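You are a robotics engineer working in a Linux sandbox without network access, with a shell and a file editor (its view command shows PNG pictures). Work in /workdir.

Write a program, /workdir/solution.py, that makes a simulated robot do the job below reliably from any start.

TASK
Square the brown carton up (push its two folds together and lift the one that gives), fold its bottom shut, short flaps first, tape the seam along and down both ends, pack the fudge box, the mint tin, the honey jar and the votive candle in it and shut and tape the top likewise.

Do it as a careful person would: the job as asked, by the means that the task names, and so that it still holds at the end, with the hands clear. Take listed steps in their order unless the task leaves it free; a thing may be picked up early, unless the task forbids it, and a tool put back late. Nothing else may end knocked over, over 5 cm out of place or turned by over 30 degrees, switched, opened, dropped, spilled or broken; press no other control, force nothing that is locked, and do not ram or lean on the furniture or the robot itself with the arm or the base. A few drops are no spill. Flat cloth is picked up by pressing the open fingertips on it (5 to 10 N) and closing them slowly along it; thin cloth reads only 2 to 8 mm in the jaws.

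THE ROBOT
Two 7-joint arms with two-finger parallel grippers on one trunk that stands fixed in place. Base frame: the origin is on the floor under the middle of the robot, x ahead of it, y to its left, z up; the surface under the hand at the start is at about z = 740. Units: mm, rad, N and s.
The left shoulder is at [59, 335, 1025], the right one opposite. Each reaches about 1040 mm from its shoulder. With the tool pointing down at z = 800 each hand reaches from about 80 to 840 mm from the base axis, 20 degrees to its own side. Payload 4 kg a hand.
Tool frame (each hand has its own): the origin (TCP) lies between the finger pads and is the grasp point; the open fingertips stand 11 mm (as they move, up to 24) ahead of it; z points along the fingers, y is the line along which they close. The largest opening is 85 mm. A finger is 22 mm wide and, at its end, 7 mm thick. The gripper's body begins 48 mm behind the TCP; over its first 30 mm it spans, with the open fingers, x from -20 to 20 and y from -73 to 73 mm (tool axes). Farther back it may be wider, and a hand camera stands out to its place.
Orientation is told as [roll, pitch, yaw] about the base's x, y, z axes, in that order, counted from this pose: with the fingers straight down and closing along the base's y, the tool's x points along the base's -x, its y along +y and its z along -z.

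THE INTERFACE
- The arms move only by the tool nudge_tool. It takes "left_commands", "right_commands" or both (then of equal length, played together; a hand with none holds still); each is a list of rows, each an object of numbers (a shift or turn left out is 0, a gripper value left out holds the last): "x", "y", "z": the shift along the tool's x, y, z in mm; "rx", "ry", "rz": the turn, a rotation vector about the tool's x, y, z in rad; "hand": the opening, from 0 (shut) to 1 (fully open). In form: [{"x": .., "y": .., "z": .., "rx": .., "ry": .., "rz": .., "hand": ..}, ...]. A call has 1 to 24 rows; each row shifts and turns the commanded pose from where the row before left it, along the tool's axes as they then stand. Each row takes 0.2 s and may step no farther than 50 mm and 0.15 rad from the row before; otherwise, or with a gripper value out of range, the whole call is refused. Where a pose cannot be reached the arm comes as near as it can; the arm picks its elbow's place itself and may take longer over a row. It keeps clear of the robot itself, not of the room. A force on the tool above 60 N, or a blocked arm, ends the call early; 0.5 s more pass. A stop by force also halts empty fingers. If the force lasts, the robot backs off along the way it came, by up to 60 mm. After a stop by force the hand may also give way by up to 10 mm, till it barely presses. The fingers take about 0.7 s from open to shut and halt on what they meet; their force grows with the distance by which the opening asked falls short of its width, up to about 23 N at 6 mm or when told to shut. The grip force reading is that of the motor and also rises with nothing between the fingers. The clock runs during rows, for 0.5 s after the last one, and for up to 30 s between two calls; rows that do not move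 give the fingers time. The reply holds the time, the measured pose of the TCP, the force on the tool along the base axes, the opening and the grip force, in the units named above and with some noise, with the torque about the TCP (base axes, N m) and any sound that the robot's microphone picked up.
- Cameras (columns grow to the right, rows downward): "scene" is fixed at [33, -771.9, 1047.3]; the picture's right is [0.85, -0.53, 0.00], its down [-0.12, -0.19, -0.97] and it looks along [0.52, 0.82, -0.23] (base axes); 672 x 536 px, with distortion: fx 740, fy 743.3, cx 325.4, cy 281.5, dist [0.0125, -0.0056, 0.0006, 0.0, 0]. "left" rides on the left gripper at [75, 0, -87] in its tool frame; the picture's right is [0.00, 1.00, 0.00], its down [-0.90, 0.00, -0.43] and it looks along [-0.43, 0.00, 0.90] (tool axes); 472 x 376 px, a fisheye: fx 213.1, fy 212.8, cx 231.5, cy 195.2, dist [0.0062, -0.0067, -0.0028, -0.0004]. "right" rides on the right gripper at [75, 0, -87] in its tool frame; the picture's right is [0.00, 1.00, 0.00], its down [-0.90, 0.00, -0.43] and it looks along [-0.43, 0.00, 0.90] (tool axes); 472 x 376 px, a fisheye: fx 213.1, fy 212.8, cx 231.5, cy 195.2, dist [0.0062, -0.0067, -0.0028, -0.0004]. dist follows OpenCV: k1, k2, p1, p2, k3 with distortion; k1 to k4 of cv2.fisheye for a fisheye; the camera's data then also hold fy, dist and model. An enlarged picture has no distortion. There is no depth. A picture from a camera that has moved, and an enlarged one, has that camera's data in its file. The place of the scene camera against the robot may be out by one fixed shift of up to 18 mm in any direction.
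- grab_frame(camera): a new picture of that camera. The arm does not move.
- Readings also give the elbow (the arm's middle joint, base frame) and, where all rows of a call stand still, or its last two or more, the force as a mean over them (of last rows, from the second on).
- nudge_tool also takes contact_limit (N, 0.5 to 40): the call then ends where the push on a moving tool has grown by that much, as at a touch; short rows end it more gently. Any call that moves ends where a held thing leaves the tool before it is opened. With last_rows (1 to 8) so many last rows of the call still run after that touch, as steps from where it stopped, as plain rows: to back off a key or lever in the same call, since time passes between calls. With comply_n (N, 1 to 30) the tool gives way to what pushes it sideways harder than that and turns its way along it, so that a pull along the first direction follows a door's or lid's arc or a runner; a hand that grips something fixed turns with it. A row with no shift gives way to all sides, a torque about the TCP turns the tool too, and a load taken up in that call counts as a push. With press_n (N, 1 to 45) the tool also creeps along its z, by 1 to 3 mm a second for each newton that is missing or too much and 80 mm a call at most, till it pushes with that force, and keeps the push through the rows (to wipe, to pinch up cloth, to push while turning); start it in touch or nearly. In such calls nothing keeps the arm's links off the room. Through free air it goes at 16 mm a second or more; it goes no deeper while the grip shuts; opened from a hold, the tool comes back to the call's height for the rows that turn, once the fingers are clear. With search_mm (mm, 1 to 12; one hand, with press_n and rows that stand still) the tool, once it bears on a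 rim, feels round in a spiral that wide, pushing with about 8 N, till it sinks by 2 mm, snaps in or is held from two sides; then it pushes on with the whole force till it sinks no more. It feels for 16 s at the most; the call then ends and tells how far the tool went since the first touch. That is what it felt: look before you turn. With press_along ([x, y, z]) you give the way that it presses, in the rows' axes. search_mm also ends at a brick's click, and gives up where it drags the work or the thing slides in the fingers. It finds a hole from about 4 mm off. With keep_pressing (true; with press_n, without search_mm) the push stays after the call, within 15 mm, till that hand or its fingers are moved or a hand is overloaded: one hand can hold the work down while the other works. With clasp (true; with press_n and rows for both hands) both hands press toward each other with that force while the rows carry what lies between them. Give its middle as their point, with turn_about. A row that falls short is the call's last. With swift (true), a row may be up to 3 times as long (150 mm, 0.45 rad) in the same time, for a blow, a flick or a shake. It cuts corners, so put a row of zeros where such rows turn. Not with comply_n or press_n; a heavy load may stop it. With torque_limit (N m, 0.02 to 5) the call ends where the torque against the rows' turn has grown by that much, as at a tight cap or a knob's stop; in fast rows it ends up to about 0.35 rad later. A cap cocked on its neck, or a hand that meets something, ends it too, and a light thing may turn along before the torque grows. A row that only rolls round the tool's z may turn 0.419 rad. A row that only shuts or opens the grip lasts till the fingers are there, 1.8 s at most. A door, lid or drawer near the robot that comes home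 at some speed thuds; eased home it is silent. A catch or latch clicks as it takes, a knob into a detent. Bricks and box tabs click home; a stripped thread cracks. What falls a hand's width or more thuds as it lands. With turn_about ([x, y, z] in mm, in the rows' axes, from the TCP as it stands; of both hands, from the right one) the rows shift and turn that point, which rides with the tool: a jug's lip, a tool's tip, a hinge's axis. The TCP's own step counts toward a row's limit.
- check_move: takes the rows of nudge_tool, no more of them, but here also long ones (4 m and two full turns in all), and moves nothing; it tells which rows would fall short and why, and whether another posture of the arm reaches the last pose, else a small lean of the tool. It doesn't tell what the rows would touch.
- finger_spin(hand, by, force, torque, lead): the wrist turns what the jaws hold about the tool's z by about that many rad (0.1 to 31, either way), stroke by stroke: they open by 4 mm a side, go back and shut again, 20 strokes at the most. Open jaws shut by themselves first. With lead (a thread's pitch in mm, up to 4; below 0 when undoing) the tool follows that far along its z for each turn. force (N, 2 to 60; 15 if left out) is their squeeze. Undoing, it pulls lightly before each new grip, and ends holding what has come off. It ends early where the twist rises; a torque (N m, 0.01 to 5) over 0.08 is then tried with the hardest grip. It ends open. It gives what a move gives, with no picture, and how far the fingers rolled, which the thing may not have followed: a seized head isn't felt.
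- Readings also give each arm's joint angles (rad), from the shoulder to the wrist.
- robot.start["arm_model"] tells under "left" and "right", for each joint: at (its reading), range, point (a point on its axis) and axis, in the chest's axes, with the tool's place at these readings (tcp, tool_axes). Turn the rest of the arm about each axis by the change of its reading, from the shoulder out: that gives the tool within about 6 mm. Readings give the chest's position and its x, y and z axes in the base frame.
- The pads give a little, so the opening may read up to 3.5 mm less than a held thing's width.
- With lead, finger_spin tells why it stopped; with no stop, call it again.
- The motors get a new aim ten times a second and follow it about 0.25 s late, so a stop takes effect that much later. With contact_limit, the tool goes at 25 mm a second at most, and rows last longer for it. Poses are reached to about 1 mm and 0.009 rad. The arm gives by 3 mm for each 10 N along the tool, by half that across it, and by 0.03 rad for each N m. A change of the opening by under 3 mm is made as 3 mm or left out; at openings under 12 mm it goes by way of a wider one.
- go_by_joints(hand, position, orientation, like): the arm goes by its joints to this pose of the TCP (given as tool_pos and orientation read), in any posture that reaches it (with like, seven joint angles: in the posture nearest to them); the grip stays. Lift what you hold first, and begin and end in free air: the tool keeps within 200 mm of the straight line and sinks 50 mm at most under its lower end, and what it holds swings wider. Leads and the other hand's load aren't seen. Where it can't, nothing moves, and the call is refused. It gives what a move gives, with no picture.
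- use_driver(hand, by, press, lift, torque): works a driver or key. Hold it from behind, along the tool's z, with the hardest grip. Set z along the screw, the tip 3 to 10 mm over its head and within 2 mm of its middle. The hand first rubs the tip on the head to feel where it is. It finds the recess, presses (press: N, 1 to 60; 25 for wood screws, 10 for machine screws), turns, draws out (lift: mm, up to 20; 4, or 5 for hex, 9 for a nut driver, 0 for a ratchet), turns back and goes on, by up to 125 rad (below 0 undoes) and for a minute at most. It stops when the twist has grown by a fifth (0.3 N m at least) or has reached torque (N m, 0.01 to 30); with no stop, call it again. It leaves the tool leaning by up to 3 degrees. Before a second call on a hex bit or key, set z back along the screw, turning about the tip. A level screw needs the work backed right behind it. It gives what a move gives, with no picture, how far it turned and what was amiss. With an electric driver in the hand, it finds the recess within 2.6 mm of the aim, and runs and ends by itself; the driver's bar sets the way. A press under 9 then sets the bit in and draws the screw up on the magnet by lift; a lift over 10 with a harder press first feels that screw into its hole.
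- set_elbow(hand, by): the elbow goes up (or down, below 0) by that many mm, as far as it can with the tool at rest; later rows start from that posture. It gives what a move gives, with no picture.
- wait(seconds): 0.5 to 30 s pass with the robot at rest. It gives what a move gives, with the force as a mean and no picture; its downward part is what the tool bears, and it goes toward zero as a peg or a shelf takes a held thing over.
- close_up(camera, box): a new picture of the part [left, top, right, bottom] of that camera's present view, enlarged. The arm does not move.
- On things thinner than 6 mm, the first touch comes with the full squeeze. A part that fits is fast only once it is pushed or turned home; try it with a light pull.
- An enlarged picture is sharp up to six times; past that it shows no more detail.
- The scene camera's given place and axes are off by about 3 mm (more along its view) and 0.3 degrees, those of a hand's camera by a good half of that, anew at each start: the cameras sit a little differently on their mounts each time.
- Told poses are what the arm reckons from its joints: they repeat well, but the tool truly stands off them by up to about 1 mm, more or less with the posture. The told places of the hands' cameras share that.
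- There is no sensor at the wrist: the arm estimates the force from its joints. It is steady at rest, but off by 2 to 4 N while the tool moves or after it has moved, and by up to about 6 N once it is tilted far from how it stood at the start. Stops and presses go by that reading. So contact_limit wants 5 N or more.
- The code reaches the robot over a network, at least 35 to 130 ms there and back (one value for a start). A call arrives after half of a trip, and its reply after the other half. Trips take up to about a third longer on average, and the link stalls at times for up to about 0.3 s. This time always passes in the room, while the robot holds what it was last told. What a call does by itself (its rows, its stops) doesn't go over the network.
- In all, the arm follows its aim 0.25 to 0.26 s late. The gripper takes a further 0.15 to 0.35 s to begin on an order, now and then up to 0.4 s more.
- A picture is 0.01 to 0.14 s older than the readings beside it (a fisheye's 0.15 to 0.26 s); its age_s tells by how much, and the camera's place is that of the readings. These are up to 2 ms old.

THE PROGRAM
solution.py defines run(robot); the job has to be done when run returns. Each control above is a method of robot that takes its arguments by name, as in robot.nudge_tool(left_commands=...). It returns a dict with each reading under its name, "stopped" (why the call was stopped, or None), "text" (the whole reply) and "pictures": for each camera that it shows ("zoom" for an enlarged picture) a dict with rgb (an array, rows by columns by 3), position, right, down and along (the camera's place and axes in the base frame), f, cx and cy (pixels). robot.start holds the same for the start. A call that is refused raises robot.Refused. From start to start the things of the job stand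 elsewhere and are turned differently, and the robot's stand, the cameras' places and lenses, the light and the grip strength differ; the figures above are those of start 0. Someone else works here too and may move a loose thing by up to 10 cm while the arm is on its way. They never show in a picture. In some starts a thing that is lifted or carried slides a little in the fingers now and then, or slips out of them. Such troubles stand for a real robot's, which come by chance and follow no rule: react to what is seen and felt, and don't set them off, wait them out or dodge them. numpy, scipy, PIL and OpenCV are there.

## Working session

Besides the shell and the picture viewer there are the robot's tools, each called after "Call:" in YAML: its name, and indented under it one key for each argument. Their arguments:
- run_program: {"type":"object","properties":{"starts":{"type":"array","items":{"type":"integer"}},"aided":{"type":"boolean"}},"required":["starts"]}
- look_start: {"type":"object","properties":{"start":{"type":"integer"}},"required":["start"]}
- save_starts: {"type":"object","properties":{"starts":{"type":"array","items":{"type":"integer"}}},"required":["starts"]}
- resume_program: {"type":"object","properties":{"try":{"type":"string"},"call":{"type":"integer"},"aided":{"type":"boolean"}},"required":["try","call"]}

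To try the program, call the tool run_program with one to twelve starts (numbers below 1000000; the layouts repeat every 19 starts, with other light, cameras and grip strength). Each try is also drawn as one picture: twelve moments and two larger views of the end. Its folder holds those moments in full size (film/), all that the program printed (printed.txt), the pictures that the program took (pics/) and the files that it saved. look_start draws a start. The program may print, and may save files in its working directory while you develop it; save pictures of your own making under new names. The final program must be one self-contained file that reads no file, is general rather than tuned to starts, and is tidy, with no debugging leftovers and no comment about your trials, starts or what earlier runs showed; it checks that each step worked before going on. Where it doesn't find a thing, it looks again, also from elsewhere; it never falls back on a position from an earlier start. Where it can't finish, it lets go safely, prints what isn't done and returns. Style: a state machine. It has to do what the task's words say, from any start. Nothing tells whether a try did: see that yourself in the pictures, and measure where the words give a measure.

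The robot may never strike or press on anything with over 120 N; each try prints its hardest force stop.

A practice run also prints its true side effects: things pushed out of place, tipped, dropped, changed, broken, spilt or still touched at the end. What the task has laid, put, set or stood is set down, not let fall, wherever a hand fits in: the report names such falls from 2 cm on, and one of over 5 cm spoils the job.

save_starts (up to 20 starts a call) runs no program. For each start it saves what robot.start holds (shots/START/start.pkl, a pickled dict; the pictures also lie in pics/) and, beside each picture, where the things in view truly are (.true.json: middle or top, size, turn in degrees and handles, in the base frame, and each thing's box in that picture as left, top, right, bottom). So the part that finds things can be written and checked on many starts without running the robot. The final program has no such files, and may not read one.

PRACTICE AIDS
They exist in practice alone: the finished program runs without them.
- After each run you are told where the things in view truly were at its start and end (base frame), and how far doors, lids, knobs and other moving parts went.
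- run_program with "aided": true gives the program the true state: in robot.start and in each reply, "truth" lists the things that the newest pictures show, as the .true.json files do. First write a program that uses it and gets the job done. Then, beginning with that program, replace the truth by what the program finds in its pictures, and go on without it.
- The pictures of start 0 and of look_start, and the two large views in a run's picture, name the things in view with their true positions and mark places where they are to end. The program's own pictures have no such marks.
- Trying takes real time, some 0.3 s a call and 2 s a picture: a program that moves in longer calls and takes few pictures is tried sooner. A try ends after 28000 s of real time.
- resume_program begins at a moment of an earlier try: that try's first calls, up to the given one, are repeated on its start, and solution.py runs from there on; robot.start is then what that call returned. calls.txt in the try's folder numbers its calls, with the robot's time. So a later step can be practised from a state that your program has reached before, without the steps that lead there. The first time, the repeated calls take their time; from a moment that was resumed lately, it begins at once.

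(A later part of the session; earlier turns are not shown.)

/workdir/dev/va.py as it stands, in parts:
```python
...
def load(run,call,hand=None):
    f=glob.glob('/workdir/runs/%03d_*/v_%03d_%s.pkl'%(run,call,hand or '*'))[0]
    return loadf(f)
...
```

```bash
cd /workdir; cat dev/b.py; cat dev/dbg.py; cat dev/lg.py; cat dev/sw.py; cat dev/layouts.py; ls dev; ls runs | tail -20
```

```text
import sys,base64,glob
# b.py [stop=state:end] [from=run:call] [final]
o=dict(a.split('=') if '=' in a else (a,1) for a in sys.argv[1:])
src=''.join(open(f).read() for f in sorted(glob.glob('/workdir/src/*.py')))
if 'final' not in o:
    blob,call=None,0
    if 'from' in o:
        r,c=o['from'].split(':'); call=int(c); f=glob.glob('/workdir/runs/%03d_*/ck_%03d_*.pkl'%(int(r),call))[-1]; print('resume',f.split('/')[-2:],call)
        blob=base64.b64encode(open(f,'rb').read()).decode()
    src+='\nBLOB=%r\nCALL=%d\nSTOP=%r\nDRAW=True\nTRUTH=True\n'%(blob,call,o.get('stop'))+open('/workdir/dev/dbg.py').read()
    if 'x' in o: src+=open('/workdir/dev/'+o['x']).read()
open('/workdir/solution.py','w').write(src); compile(src,'solution.py','exec')

# ======== development harness (not part of the solution)
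import pickle, base64, traceback
np.set_printoptions(precision=1, suppress=True, linewidth=200)
_F=[]
def log(*a):
    if not _F: _F.append(open('log.txt','w'))
    print(*a,file=_F[0],flush=True)
class _Spy:
    def __init__(s,r): s.r=r; s.start=r.start; s.Refused=r.Refused; s.n=CALL; s.last=r.start; s.job=None; s.P={}; s.K=set()
    def __getattr__(s,name):
        def f(**kw):
            s.n+=1; r=getattr(s.r,name)(**kw); s.last=r
            if name!='grab_frame': s.line(name,r,kw)
            else: s.seen(r,kw['camera'])
            return r
        return f
    def things(s,r):
        t=r.get('truth') or []; t=t['things'] if isinstance(t,dict) else t
        return {x['name'].replace('brown carton ','').replace(' flap',''):x for x in t}
    def carton(s,T):
        c=T.get('brown carton')
        if not c: return ''
        out=''
        if 'left wall' in T and 'right wall' in T:
            m=(np.array(T['left wall']['centre'])+T['right wall']['centre'])/2; out='C(%.0f %.0f %.0f)'%tuple(m)
        out+=' y%d t%d '%(c['yaw']+90,c['tilt'])
        e=s.job.end[0]
        return out+' '.join('%s=%d'%(''.join(w[0] for w in n.split()),x['now']) for n,x in sorted(T.items()) if 'now' in x and (n=='right wall' or n.split()[1][0]==e and abs(x['now'])>=1))
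    def line(s,name,r,kw):
        fr=[f for f in traceback.extract_stack() if f.name in vars(Job) and f.name not in('run','step')]
        H=s.job.hands; out=''
        for n,x in s.things(r).items():
            if n in('fudge box','mint tin','honey jar','votive candle','green tape gun','leaflet'):
                c=np.array(x['centre'],float); o=s.P.get(n); held=[h for h in HANDS if H.load[h] and H.load[h] in n]
                if held:
                    p,R=np.array(r[held[0]+'_tool_pos']),Rotation.from_euler('xyz',r[held[0]+'_orientation']).as_matrix()@np.diag([-1.,1,-1]); c=R.T@(c-p); key=n+' held'; o=s.P.get(key); s.P.pop(n,None)
                    if o is None or norm(c-o)>3: log('    HELD',n,c,'tilt',x.get('tilt')); s.P[key]=c
                else:
                    s.P.pop(n+' held',None)
                    if o is None and c[2]<800 and n in s.K or o is not None and norm(c-o)>3: log('    MOVED' if o is not None else '    LAID',n,o,c,'yaw',x.get('yaw'),'tilt',x.get('tilt'))
                    if o is None or norm(c-o)>3: s.P[n]=c
                    s.K.add(n)
        for h in HANDS:
            if h+'_commands' in kw:
                out+=' %s F[%.0f %.0f %.0f] e[%.0f %.0f %.0f] g%.0f q[%s]'%(h[0].upper(),*(np.array(r[h+'_ft_force'])-H.zero[h]),*(np.array(r[h+'_tool_pos'])-H.aim[h][0]),r[h+'_width'],' '.join('%.1f'%v for v in r[h+'_joint angles']))
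        txt=[l for l in r['text'].split('\n') if not l.startswith(('time_s','left_','right_','chest','left joints','right joints','stops so far'))]
        if out or txt: log(' #%d t%.0f %s:%d'%(s.n,r['time_s'],fr[-1].name if fr else '',fr[-1].lineno if fr else 0),out,s.carton(s.things(r)) if TRUTH else '',*['\n    TXT '+t[:300] for t in txt])
    def seen(s,r,cam): s.T=s.things(r); log(' #%d pic %s'%(s.n,cam),s.carton(s.T))
_fit=fit
def fit(views,shape,values,*a,**k):
    r=_fit(views,shape,values,*a,**k); nm=shape.__qualname__.split('.')[0]
    log('   fit',nm,r.values,'s%.2f'%r.support,'d',r.doubt)
    if DRAW:
        for v in views:
            im=(v.picture['rgb']*(0.6+0.4*v.layers['seen'][...,None])).astype(np.uint8); im=cv2.resize(im,None,fx=1.5,fy=1.5); ps=shape(*r.values)
            for (pts,_),(i,j,sh,n) in zip(ps,silhouette(v,ps)):
                for u,w in v.project(pts[i]*(1-sh)+pts[j]*sh): cv2.circle(im,(int((u+.5)*1.5),int((w+.5)*1.5)),0,(255,0,255),1)
            _N[0]+=1; cv2.imwrite('fit_%03d_%s.jpg'%(_N[0],nm),im[...,::-1])
    return r
_N=[0]
_look=Hands.look
def _lk(self,*hs):
    V=_look(self,*hs)
    for h,v in zip(hs,V): pickle.dump((dict(v.picture),self.table[h],*self.pose(h),self.opening(h),{x:self.pose(x) for x in HANDS},getattr(self.robot,'T',None)),open('v_%03d_%s.pkl'%(self.robot.n,h),'wb'))
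    return V
Hands.look=_lk
def run(robot):
    spy=_Spy(robot); job=spy.job=Job(spy)
    first=[None]
    if BLOB:
        d=pickle.loads(base64.b64decode(BLOB)); first[0]=d.pop('_state'); h=d.pop('_hands')
        dec=lambda v:Place(*v[1]) if isinstance(v,tuple) and v and isinstance(v[0],str) and v[0]=='P' else {k:dec(x) for k,x in v.items()} if isinstance(v,dict) else v
        job.__dict__.update(dec(d)); job.hands.table=h['table']; job.hands.load=h['load']
    step=job.step
    def st(state):
        if first[0]: state,first[0]=first[0],None
        enc=lambda v:('P',v.values) if isinstance(v,Place) else {k:enc(x) for k,x in v.items()} if isinstance(v,dict) else v
        d=enc({k:v for k,v in job.__dict__.items() if k not in('robot','hands','step')}); d['_state']=state; d['_hands']=dict(table=job.hands.table,load=job.hands.load)
        pickle.dump(d,open('ck_%03d_%s.pkl'%(spy.n,state),'wb'))
        log('STATE',state,job.end,'call',spy.n,'carton',np.array(job.carton.values),'station',job.station and np.array(job.station.values))
        if STOP==state+':'+job.end: return None
        try: return step(state)
        except Exception as e: log('SETBACK',repr(e)); raise
    job.step=st
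    job.run()

_ts=taped_share
def taped_share(*a):
    r=_ts(*a); log('   taped %.2f'%r); return r
import sys,re,glob
# lg.py run start [from_call to_call] : full lines in range; otherwise brief
r,k=sys.argv[1:3]; f=glob.glob('/workdir/runs/%03d_start%s/log.txt'%(int(r),k))[0]
a,b=(int(sys.argv[3]),int(sys.argv[4])) if len(sys.argv)>4 else (None,None)
n=0
for l in open(f):
    m=re.match(r' #(\d+)',l)
    if m: n=int(m.group(1))
    l=l.rstrip()
    if a is not None:
        if a<=n<=b:
            if 'q' not in sys.argv: l=re.sub(r' q\[[^\]]*\]','',l)
            print(l[:230])
    elif re.match(r'STATE|SETBACK|\s+(MOVED|HELD|LAID|taped)',l) or 'TXT' in l and 'heard: rip' not in l and 'heard: snap' not in l: print('#%d'%n,re.sub(r' station.*','',l)[:200])
import re,glob,pickle,sys
exec(''.join(open('/workdir/src/%s.py'%f).read() for f in('a_base','b_vision','c_motion')))
np.set_printoptions(precision=2,suppress=True,linewidth=200)
S={k:pickle.load(open('/workdir/shots/%d/start.pkl'%k,'rb')) for k in range(19)}
if __name__=='__main__':
    for k in range(19):
        print(k,[np.round(Arm(S[k],h).shoulder).tolist() for h in HANDS],end='; ')
    a=Arm(S[0],'right'); print(); print(a.points,a.tcp, np.linalg.norm(np.diff(a.points,axis=0),axis=1))
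    from collections import defaultdict
    D=defaultdict(list)
    for f in glob.glob('/workdir/runs/04[89]*/log.txt'):
        k=int(f.split('start')[1].split('/')[0]); A={h:Arm(S[k],h) for h in HANDS}
        for l in open(f):
            m=re.match(r' #\d+ t\d+ (\w+):',l)
            for H,q in re.findall(r'([LR]) F.*?q\[([^\]]*)\]',l):
                h={'L':'left','R':'right'}[H]; q=np.array(q.split(),float); tcp,tool,P,ax=A[h].forward(q)
                s,e,w=P[1],P[3],P[5]; u=unit(w-s); up=unit(Z-u*u[2]); out=np.cross(Z,u)*SIDE[h]; out=unit(out)
                D[m.group(1),H].append(math.degrees(math.atan2((e-s)@out,(e-s)@up)))
    for k,v in D.items(): print(k,np.round(np.percentile(v,[0,25,50,75,100])))
import json,glob,numpy as np
def things(k):
    T={}
    for f in glob.glob('/workdir/shots/%d/pics/*.true.json'%k):
        d=json.load(open(f)); d=d['things'] if isinstance(d,dict) else d
        for x in d: T[x['name']]=x
    return T
if __name__=='__main__':
    import cv2
    W=[]
    for k in range(19):
        T=things(k); im=np.full((330,390,3),255,np.uint8); sc=0.25
        P=lambda p:(int(195-(p[1]+100)*sc),int(320-p[0]*sc))
        def box(c,L,Wd,yaw,col):
            a=np.radians(yaw); e=np.array([np.cos(a),np.sin(a)]); f=np.array([-e[1],e[0]]); c=np.array(c[:2])
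            cv2.polylines(im,[np.array([P(c+e*L/2*i+f*Wd/2*j) for i,j in((1,1),(1,-1),(-1,-1),(-1,1))])],True,col,1)
        for n,x in T.items():
            if n=='brown carton':
                a=np.radians(x['yaw']); box(np.array(x['centre'][:2])+75*np.array([np.cos(a),np.sin(a)]),370,251,x['yaw'],(0,80,160))
                cv2.line(im,P((x['centre'][0]-180,600)),P((x['centre'][0]-180,-800)),(200,200,200),1)
            elif 'brown carton' not in n and 'size' in x:
                box(x['centre'],x['size'][0],x['size'][1],x['yaw'],(0,140,0) if 'gun' in n else (200,0,0) if 'leaf' in n else (0,0,200) if n.split()[0] in('fudge','mint','honey','votive') else (0,0,0))
        box((430,-170),157,227,0,(255,0,255))
        for y in(335,-335): cv2.circle(im,P((59,y)),10,(0,0,0),1)
        cv2.putText(im,str(k),(5,20),0,.6,(0,0,0)); W.append(im[60:])
        cv2.putText(W[-1],str(k),(5,20),0,.6,(0,0,0))
        print(k,{n.replace('brown ','').replace('green tape ',''):(x['centre'][:2],x['yaw']) for n,x in T.items() if n in('brown carton','green tape gun','leaflet')})
    W.append(W[0]*0+255)
    cv2.imwrite('/workdir/pics/m.png',np.vstack([np.hstack(W[i:i+4]) for i in range(0,20,4)]))
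b.py
base.py
cam.py
col.py
dbg.py
e1.py
e2.py
e3.py
e4.py
e5.py
kin.py
last.sh
layouts.py
lg.py
lg.sh
lib.py
mk.py
mont.py
st.py
sw.py
t1.py
tv.py
va.py
040_start0
041_start0
042_start0
043_start0
044_start0
045_start0
046_start0
047_start0
048_start0
048_start3
048_start6
048_start8
049_start1
049_start10
049_start13
049_start14
049_start2
049_start3
049_start5
049_start9
```

```bash
cd /workdir; python3 dev/layouts.py; cat dev/kin.py | head -60; for s in 1 14; do echo == $s; python3 dev/lg.py 49 $s 0 22 q | cut -c1-260; done
```

```text
0 {'carton': ([431.0, -118.0], -86.0)}
1 {'carton': ([387.0, -66.0], -114.0)}
2 {'carton': ([543.0, -250.0], -78.0), 'gun': ([466.0, -649.0], -3.0)}
3 {'carton': ([392.0, -99.0], -86.0), 'gun': ([556.0, -506.0], 3.0), 'leaflet': ([817.0, -114.0], -91.0)}
4 {'carton': ([374.0, -35.0], -92.0), 'leaflet': ([671.0, -88.0], -92.0), 'gun': ([415.0, -397.0], -4.0)}
5 {'carton': ([417.0, -267.0], -86.0), 'gun': ([454.0, -636.0], 5.0), 'leaflet': ([748.0, -205.0], -80.0)}
6 {'carton': ([435.0, -125.0], -90.0), 'leaflet': ([779.0, -200.0], -90.0), 'gun': ([439.0, -541.0], 10.0)}
7 {'carton': ([502.0, -146.0], -113.0), 'leaflet': ([854.0, -205.0], -88.0)}
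8 {'carton': ([385.0, -75.0], -90.0), 'leaflet': ([729.0, -150.0], -90.0)}
9 {'carton': ([566.0, 84.0], -95.0)}
10 {'carton': ([494.0, -64.0], -96.0), 'gun': ([573.0, -411.0], -6.0)}
11 {'carton': ([345.0, -185.0], -77.0), 'gun': ([391.0, -519.0], -16.0), 'leaflet': ([720.0, -260.0], -90.0)}
12 {'carton': ([538.0, -159.0], -90.0)}
13 {'carton': ([344.0, -186.0], -71.0), 'gun': ([430.0, -526.0], 24.0), 'leaflet': ([721.0, -124.0], -98.0)}
14 {'carton': ([324.0, -94.0], -72.0), 'leaflet': ([670.0, -221.0], -87.0)}
15 {'carton': ([485.0, -156.0], -80.0), 'gun': ([425.0, -534.0], 15.0), 'leaflet': ([798.0, -253.0], -75.0)}
16 {'carton': ([445.0, -203.0], -88.0), 'leaflet': ([706.0, -240.0], -90.0), 'gun': ([464.0, -574.0], -1.0)}
17 {'carton': ([444.0, -214.0], -93.0), 'gun': ([446.0, -563.0], 19.0), 'leaflet': ([766.0, -133.0], -71.0)}
18 {'carton': ([426.0, -175.0], -100.0), 'gun': ([389.0, -541.0], 10.0), 'leaflet': ([729.0, -200.0], -90.0)}
import sys,pickle
sys.path.insert(0,'/workdir/dev')
from lib import *
start=pickle.load(open('/workdir/shots/0/start.pkl','rb'))
ARM={h:Arm(start,h) for h in HANDS}
SH={'left':A(59,335,1025),'right':A(59,-335,1025)}
def swivel(h,p,R,n=72):
    """(swivel deg, elbow, j4, j6) over the elbow circle; 0 = elbow up"""
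    s=SH[h]; w=p-R[:,2]*309; d=np.linalg.norm(w-s); k=(w-s)/d
    if d>734 or d<243: return d,None
    a=(421**2-314**2+d*d)/(2*d); r=math.sqrt(max(0,421**2-a*a))
    up=unit(Z-k*k[2]); side=np.cross(k,up)*(1 if h=='right' else -1)
    out=[]
    for t in np.arange(n)*360/n-180:
        e=s+k*a+r*(up*cosd(t)+side*sind(t)); f=unit(w-e)
        out.append((t,e,math.degrees(math.acos(np.clip(f@R[:,2],-1,1)))))
    return d,out
== 1
STATE survey bottom call 0 carton [ 450. -150.    0.] station None
   fit flat_shape [ 436.2 -171.3  -25.7] s0.19 d [2.7 1.3 0.4]
   fit flat_shape [ 358.  -136.5  -23.9] s0.94 d [0.2 0.2 0.1]
 #1 t6 survey:860  L F[1 0 -0] e[0 -0 1] g85 q[-0.9 -0.1 -1.0 1.7 -0.1 1.5 -0.1] R F[1 1 -1] e[0 -0 -0] g85 q[0.1 -0.0 -0.4 1.6 -0.0 1.5 -0.5]  y-24 t0
 #3 pic left  y-24 t0
 #4 pic right  y-24 t0
   fit flat_shape [ 355.4 -134.7  -24.2] s0.87 d [0.2 0.2 0.1]
   fit gun_shape [ 422.5 -513.5    8.3] s0.72 d [0.3 0.3 0.2]
   fit good_shape [499.7 125.4 -87.1] s0.78 d [0.4 0.4 0.7]
   fit good_shape [489.  235.7   5.4] s0.63 d [ 0.6  0.6 11.6]
   fit good_shape [610.3  77.9  -0.1] s0.99 d [ 0.5  0.4 10.6]
   fit good_shape [395.7 160.9  -1. ] s0.99 d [ 0.3  0.8 10.6]
STATE square_up bottom call 4 carton [ 355.4 -134.7  -24.2] station [ 440. -200.    0.]
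 #5 t14 square_up:923  L F[-1 0 -1] e[0 -0 1] g0 q[0.2 0.7 -0.6 1.7 0.4 0.9 -2.1] R F[1 -1 1] e[0 -1 -1] g0 q[-0.1 0.2 -0.2 2.5 0.1 0.5 -2.1]  y-24 t0
 #7 pic left  y-24 t0
 #8 pic right C(357 -135 746) y-24 t0 rw=2
   fit flat_shape [ 358.  -130.6  -22.7] s0.61 d [0.4 0.3 0.1]
 #9 t18 square_up:931  L F[-1 1 0] e[-0 -1 0] g0 q[0.2 0.8 -0.5 1.8 0.5 0.7 -2.2] R F[-0 1 0] e[1 1 16] g0 q[-0.5 0.5 -0.7 2.5 1.0 0.4 -3.1] C(357 -135 746) y-24 t0 rw=2
    TXT right hand out of reach, approached as far as the arm can: row 4 (row 4: joint 4, 7 at its end (1 is at the shoulder); short by 16.0 mm and 0.0 rad)
SETBACK Setback('right hand out of reach, approached as far as the arm can: row 4 (row 4: joint 4, 7 at its end (1 is at the shoulder); short by 16.0 mm and 0.0 rad)')
 #11 t22 rise:812  L F[0 -0 0] e[1 1 -0] g0 q[0.1 0.5 -0.8 1.3 0.2 1.4 -2.0] C(357 -135 746) y-24 t0 rw=2
 #12 t23 rise:812  R F[0 0 -0] e[6 9 -266] g0 q[-0.6 0.5 -0.8 2.5 1.0 0.4 -3.1] C(357 -135 746) y-24 t0 rw=2
    TXT right hand out of reach, approached as far as the arm can: row 1 (row 1: joint 4, 7 at its end (1 is at the shoulder); short by 11.0 mm and 0.0 rad)
== 14
STATE survey bottom call 0 carton [ 450. -150.    0.] station None
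   fit flat_shape [ 483.7 -122.7   19.1] s0.17 d [0.9 0.3 0.3]
   fit flat_shape [ 348.5 -167.7   18.1] s0.81 d [0.3 0.2 0.1]
 #1 t6 survey:860  L F[1 1 -1] e[-0 -0 1] g85 q[0.1 -0.1 -0.3 1.7 -0.0 1.5 -0.4] R F[1 -0 0] e[-0 -0 -0] g85 q[-0.1 -0.0 -0.5 1.7 -0.0 1.5 -0.4] C(347 -165 746) y18 t0 rw=2
 #3 pic left
 #4 pic right
   fit flat_shape [ 345.6 -162.9   17.6] s0.83 d [0.2 0.2 0.1]
   fit gun_shape [ 413.1 -561.2   -6.7] s0.80 d [0.2 0.3 0.2]
   fit good_shape [591.7  65.9 -21.1] s0.95 d [0.6 0.4 0.5]
   fit good_shape [320.3 154.1  10. ] s0.65 d [ 0.6  0.7 12.6]
   fit good_shape [424.2 112.8   0.2] s0.97 d [ 0.4  0.5 11.1]
   fit good_shape [374.2 282.1   0.1] s1.00 d [ 0.4  0.7 11.8]
STATE square_up bottom call 4 carton [ 345.6 -162.9   17.6] station [ 390. -200.    0.]
 #5 t14 square_up:923  L F[2 -2 -1] e[-1 0 0] g0 q[0.8 0.4 -0.2 2.1 0.1 0.6 -2.9] R F[1 -1 1] e[-0 -0 -1] g0 q[-0.3 0.4 -0.2 2.1 0.1 0.7 -1.3]
 #7 pic left C(347 -165 746) y18 t0 rw=2
 #8 pic right C(347 -165 746) y18 t0 rw=2
   fit flat_shape [ 344.5 -160.7   19.2] s0.62 d [0.4 0.3 0.2]
 #9 t16 square_up:931  L F[-1 -0 0] e[-0 -0 -1] g0 q[1.0 0.6 0.1 2.2 -0.2 0.3 -2.7] R F[1 1 0] e[1 -0 0] g0 q[-0.2 0.6 -0.2 2.1 0.2 0.4 -1.4] C(347 -165 746) y18 t0 rw=2
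 #10 t19 square_up:932  L F[-7 20 -1] e[-7 14 -4] g0 q[1.0 0.6 0.1 2.1 -0.2 0.4 -2.7] R F[5 -19 1] e[4 -10 2] g0 q[-0.1 0.6 -0.1 2.2 0.2 0.4 -1.4] C(344 -158 752) y18 t3 rw=5
 #11 t22 square_up:938  L F[-3 12 3] e[-3 7 -1] g0 q[1.0 0.5 0.1 2.1 -0.1 0.6 -2.7] R F[3 -8 1] e[2 -5 1] g0 q[-0.1 0.6 -0.1 2.2 0.2 0.4 -1.4] C(347 -167 782) y18 t19 rw=21
 #12 t24 square_up:939  L F[-2 6 -2] e[-2 3 -1] g0 q[1.0 0.6 0.1 2.1 -0.2 0.4 -2.7] R F[1 -4 4] e[1 -2 1] g0 q[0.0 0.3 -0.1 2.1 0.3 0.7 -1.6] C(347 -167 798) y18 t0 rw=45
 #13 t30 square_up:940  L F[-3 14 2] e[-3 5 -1] g0 q[0.5 0.3 -0.5 2.2 -0.2 0.1 -2.7] R F[4 -11 1] e[1 -5 -0] g0 q[0.4 0.3 -0.1 2.1 0.4 0.9 -2.1] C(344 -156 895) y17 t45 rw=135
 #15 t36 square_up:944  L F[1 -0 1] e[0 -1 2] g0 q[0.5 0.8 -0.4 2.5 -0.1 -0.5 -2.5] R F[0 0 -1] e[-11 35 5] g0 q[0.5 0.3 -0.1 2.1 0.5 0.9 -2.2] C(339 -137 818) y19 t0 rw=94
    TXT stopped in row 13 (left hand): the force on the tool passed its limit at 60 N (the readings are from after the stop); the commanded pose is now the measured one
SETBACK Setback('stopped in row 13 (left hand): the force on the tool passed its limit at 60 N (the readings are from after the stop); the commanded pose is now the measured one')
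 #17 t40 rise:812  L F[-0 -1 -1] e[0 -1 0] g0 q[-0.4 -0.2 -0.9 2.0 -0.6 0.9 -2.1] C(339 -137 818) y19 t0 rw=94
 #18 t42 rise:812  R F[-0 1 0] e[-0 -0 -0] g0 q[0.5 0.1 -0.1 1.8 0.4 1.4 -1.9] C(342 -146 819) y19 t0 rw=87
STATE square_up bottom call 18 carton [ 344.5 -160.7   19.2] station [ 390. -200.    0.]
 #19 t44 square_up:923  L F[1 0 -1] e[1 -1 -0] g0 q[0.6 0.4 -0.4 2.1 0.2 0.6 -3.1] R F[0 0 -1] e[0 -0 -0] g0 q[-0.1 0.4 -0.0 2.1 0.0 0.7 -1.2] C(342 -146 819) y19 t0 rw=87
 #21 pic left
 #22 pic right
   fit flat_shape [ 370.6 -123.1   38.6] s0.03 d [1.4 3.  1.2]
SETBACK Setback('the flat carton is not where it was')
```

View /workdir/pics/m.png

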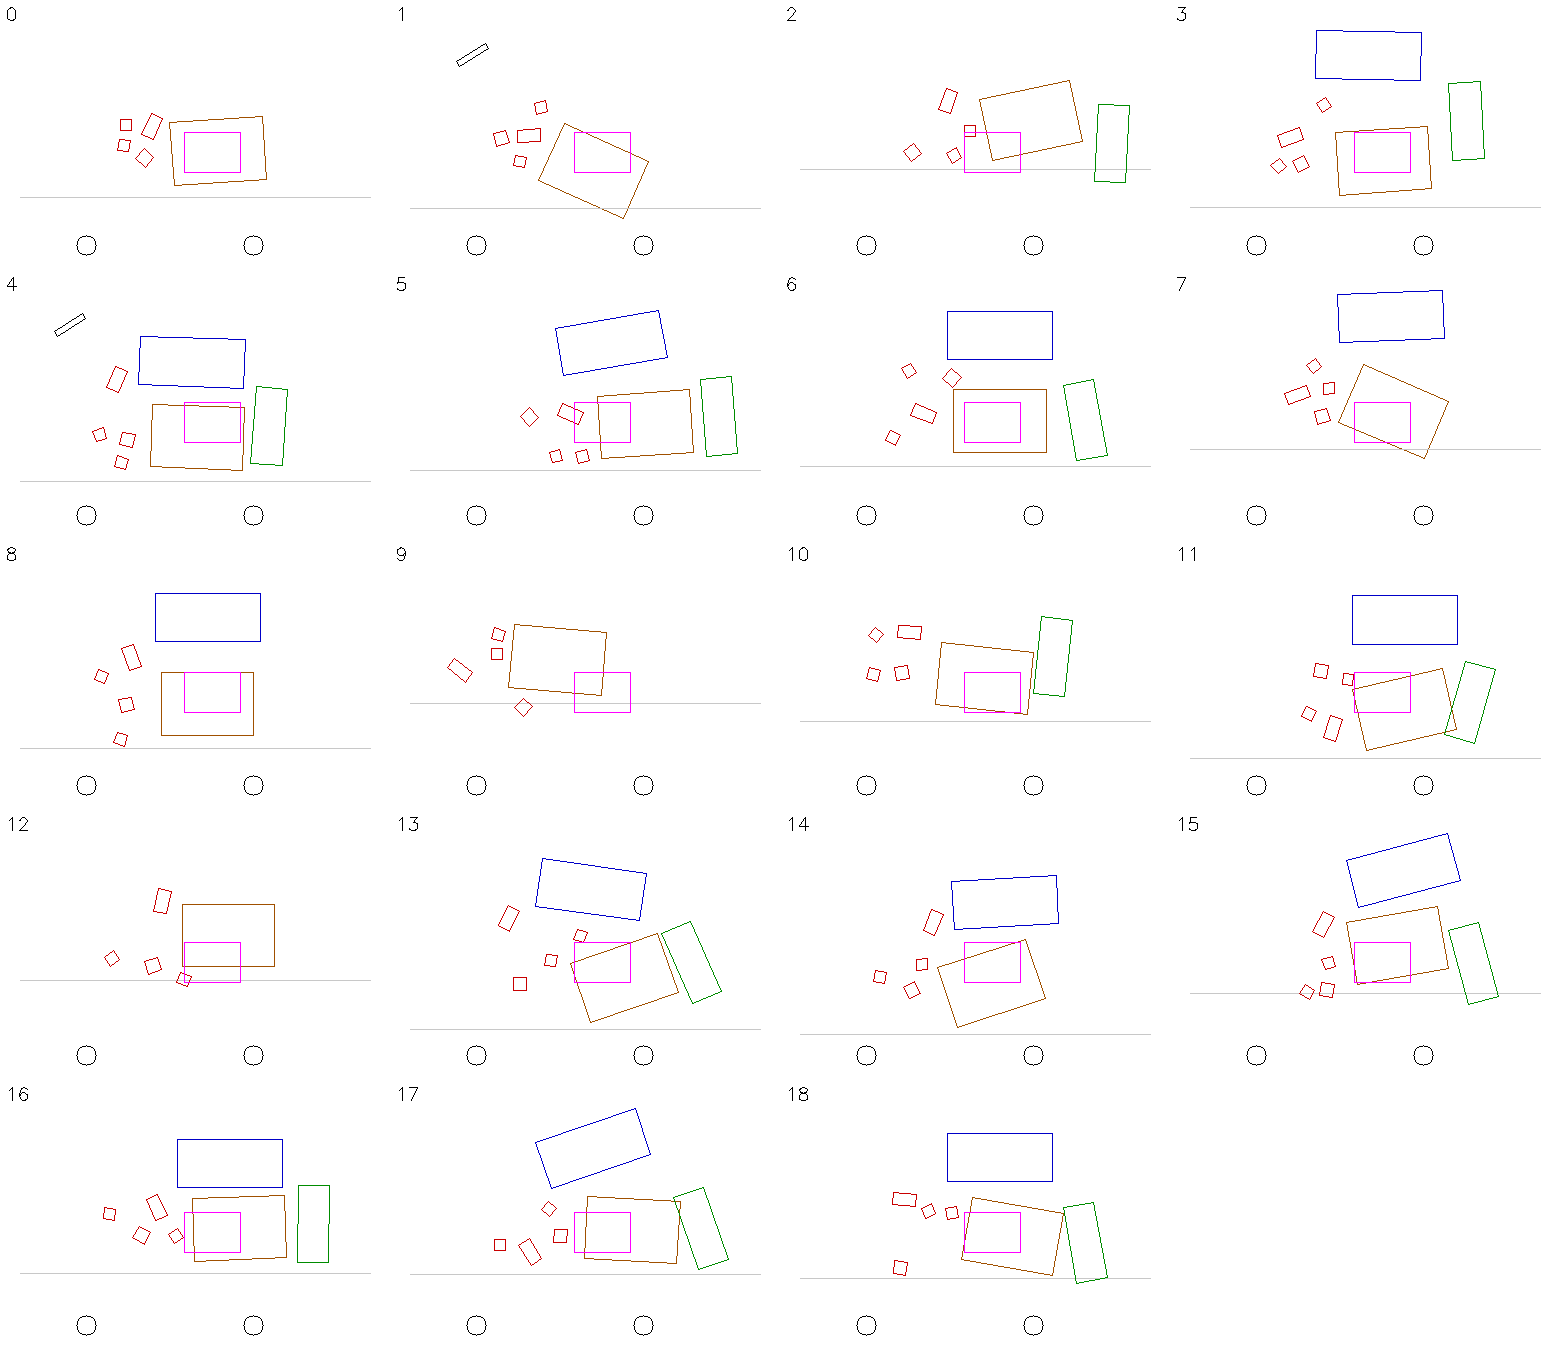

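```bash
cd /workdir; for s in 2 3 5 10 13 9; do echo == $s; grep -E "(take_gun|tip_gun|return_gun).* R F" runs/049_start$s/log.txt | head -16 | sed -E 's/^ (#[0-9]+) t[0-9]+ ([a-z_]+):([0-9]+).* R F.*q(\[[^]]*\]).*/\1 \2 \4/' | awk '{printf "%s | ", $0} END {print ""}'; done; python3 - <<'E'
import pickle
s=pickle.load(open('/workdir/shots/0/start.pkl','rb'))
print(s.keys()); print(s['arm_model']['right']['range'])
E
```

```text
== 2
#64 take_gun [-0.8 0.4 -0.0 1.4 0.0 1.3 -2.4] | #65 take_gun [-0.8 0.5 -0.1 1.6 0.0 1.1 -2.5] | #68 take_gun [-0.8 0.7 -0.1 1.7 0.0 0.8 -2.4] | #71 take_gun [-0.8 0.7 -0.1 1.7 0.1 0.7 -2.4] | #74 take_gun [-0.8 0.7 -0.1 1.7 0.1 0.7 -2.4] | #76 take_gun [-0.8 0.5 -0.1 1.6 0.0 1.1 -2.4] | #77 take_gun [-0.8 0.4 -0.1 1.1 0.0 1.7 -2.4] | #78 tip_gun [-0.5 0.3 -0.5 1.2 0.1 1.7 -1.5] | #82 tip_gun [-0.9 0.6 -0.7 0.9 0.4 1.8 0.3] | #106 return_gun [-1.1 0.7 -1.3 0.9 0.8 1.9 2.2] | #107 return_gun [-1.2 0.9 -1.7 0.9 1.1 2.1 3.1] | 
== 3
#64 take_gun [-0.5 0.4 -0.1 1.5 0.0 1.2 -2.7] | #65 take_gun [-0.5 0.5 -0.0 1.6 0.0 1.1 -2.7] | #68 take_gun [-0.5 0.6 -0.0 1.7 0.0 0.8 -2.7] | #71 take_gun [-0.5 0.7 -0.0 1.8 0.0 0.7 -2.7] | #74 take_gun [-0.5 0.7 -0.0 1.8 0.0 0.7 -2.7] | #76 take_gun [-0.5 0.5 -0.0 1.6 0.0 1.1 -2.7] | #77 take_gun [-0.5 0.4 -0.1 1.1 0.0 1.7 -2.7] | #78 tip_gun [-0.3 0.3 -0.4 1.2 0.1 1.7 -1.7] | #82 tip_gun [-0.8 0.4 -0.6 1.1 0.2 1.7 0.3] | #102 return_gun [-0.8 0.6 -0.9 0.9 0.5 1.8 -1.9] | #103 return_gun [-0.6 0.6 -0.4 1.3 0.3 1.2 -2.9] | #104 return_gun [-0.5 0.7 -0.1 1.8 0.1 0.6 -2.7] | #105 return_gun [-0.5 0.7 -0.1 1.8 0.1 0.6 -2.7] | #107 return_gun [-0.4 0.4 -0.0 1.3 0.0 1.5 -2.6] | 
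== 5
#64 take_gun [-0.9 0.4 -0.1 1.5 0.0 1.2 -2.3] | #65 take_gun [-0.8 0.5 -0.1 1.6 0.0 1.1 -2.3] | #68 take_gun [-0.8 0.6 -0.1 1.7 0.1 0.8 -2.3] | #71 take_gun [-0.8 0.7 -0.1 1.8 0.1 0.6 -2.3] | #74 take_gun [-0.8 0.7 -0.1 1.8 0.1 0.6 -2.3] | #76 take_gun [-0.8 0.5 -0.1 1.6 0.1 1.0 -2.3] | #77 take_gun [-0.8 0.4 -0.1 1.1 0.0 1.7 -2.3] | #78 tip_gun [-0.5 0.3 -0.5 1.2 0.1 1.7 -1.6] | #82 tip_gun [-0.9 0.5 -0.7 1.0 0.3 1.8 0.3] | #106 return_gun [-0.8 0.5 -0.4 1.0 0.2 1.7 -1.5] | #107 return_gun [-0.8 0.6 -0.2 1.4 0.1 1.2 -2.4] | #108 return_gun [-0.9 0.7 -0.2 1.8 0.2 0.6 -2.4] | #109 return_gun [-0.9 0.7 -0.1 1.8 0.2 0.6 -2.4] | #111 return_gun [-0.9 0.4 -0.2 1.3 0.1 1.5 -2.3] | #255 take_gun [-1.1 0.5 -0.4 1.6 0.2 1.1 -2.5] | #258 take_gun [-1.0 0.7 -0.3 1.7 0.3 0.8 -2.5] | 
== 10
#64 take_gun [-0.8 0.7 -1.0 1.6 0.6 1.2 2.7] | #67 take_gun [-0.7 0.8 -0.8 1.8 0.7 0.9 2.6] | #70 take_gun [-0.7 0.9 -0.8 1.8 0.8 0.8 2.5] | #73 take_gun [-0.7 0.9 -0.8 1.8 0.8 0.8 2.5] | #75 take_gun [-0.8 0.7 -1.0 1.6 0.6 1.2 2.7] | #76 take_gun [-0.8 0.5 -1.1 1.1 0.4 1.7 2.9] | #77 tip_gun [-0.4 0.3 -0.5 1.2 0.1 1.7 0.2] | #78 tip_gun [-0.1 0.3 -0.2 1.2 0.0 1.7 -1.6] | #82 tip_gun [-0.6 0.4 -0.3 1.1 0.1 1.7 0.3] | #105 return_gun [-0.8 0.7 -1.4 1.0 0.8 1.9 1.8] | #106 return_gun [-0.8 1.0 -1.4 1.4 1.0 1.6 2.5] | #107 return_gun [-0.9 1.1 -1.3 1.8 1.2 1.2 2.3] | #108 return_gun [-0.9 1.1 -1.3 1.8 1.2 1.2 2.3] | #110 return_gun [-0.9 0.8 -1.5 1.3 0.8 1.7 2.6] | #254 take_gun [-0.9 0.7 -1.3 1.5 0.7 1.4 2.6] | #255 take_gun [-0.9 0.8 -1.3 1.6 0.8 1.3 2.6] | 
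== 13
#64 take_gun [1.9 -0.4 2.4 1.9 0.3 1.0 -2.4] | #67 take_gun [2.0 -0.6 2.5 2.0 0.5 0.7 -2.5] | #70 take_gun [2.1 -0.7 2.6 2.0 0.6 0.6 -2.6] | #73 take_gun [2.1 -0.7 2.6 2.0 0.6 0.6 -2.6] | #75 take_gun [1.9 -0.4 2.4 1.9 0.4 1.0 -2.4] | #76 take_gun [1.8 -0.3 2.3 1.4 0.2 1.6 -2.2] | #77 tip_gun [2.2 -0.4 2.0 1.2 0.4 1.8 -1.7] | #81 tip_gun [2.0 -0.8 1.6 1.0 0.8 1.9 0.0] | #105 return_gun [2.0 -0.4 2.2 1.2 0.3 1.7 -1.7] | #106 return_gun [2.1 -0.5 2.5 1.7 0.3 1.1 -2.4] | #107 return_gun [2.1 -0.7 2.6 2.0 0.6 0.5 -2.5] | #108 return_gun [2.1 -0.7 2.6 2.0 0.6 0.6 -2.5] | #110 return_gun [1.8 -0.3 2.3 1.5 0.2 1.4 -2.2] | 
== 9
#64 take_gun [-0.3 0.4 -0.1 1.7 0.0 1.0 -2.5] | #67 take_gun [-0.3 0.6 -0.1 1.9 0.1 0.7 -2.5] | #70 take_gun [-0.3 0.7 -0.0 1.9 0.0 0.6 -2.5] | #73 take_gun [-0.3 0.7 -0.0 1.9 0.0 0.6 -2.5] | #75 take_gun [-0.3 0.4 -0.1 1.7 0.1 1.0 -2.5] | #76 take_gun [-0.3 0.3 -0.0 1.2 0.0 1.6 -2.4] | #77 tip_gun [-0.2 0.3 -0.3 1.2 0.1 1.7 -1.7] | #81 tip_gun [-0.7 0.4 -0.5 1.1 0.2 1.7 0.2] | #106 return_gun [-0.7 0.5 -0.9 1.1 0.4 1.7 -2.1] | #107 return_gun [-0.6 0.6 -0.7 1.5 0.4 1.2 -2.8] | #108 return_gun [-0.5 0.7 -0.3 1.9 0.3 0.6 -2.7] | #109 return_gun [-0.5 0.7 -0.3 1.9 0.3 0.6 -2.7] | #111 return_gun [-0.5 0.3 -0.3 1.4 0.1 1.4 -2.5] | 
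dict_keys(['stopped', 'text', 'time_s', 'left_tool_pos', 'left_orientation', 'left_ft_force', 'left_ft_torque', 'left_width', 'left_gripper_force', 'left_joint angles', 'left_elbow', 'right_tool_pos', 'right_orientation', 'right_ft_force', 'right_ft_torque', 'right_width', 'right_gripper_force', 'right_joint angles', 'right_elbow', 'chest position', 'chest axes', 'pictures', 'arm_model'])
[[-3.05433, 3.05433], [-2.19911, 2.19911], [-3.05433, 3.05433], [0.03491, 2.53073], [-3.05433, 3.05433], [-2.04204, 2.04204], [-3.05433, 3.05433]]
```

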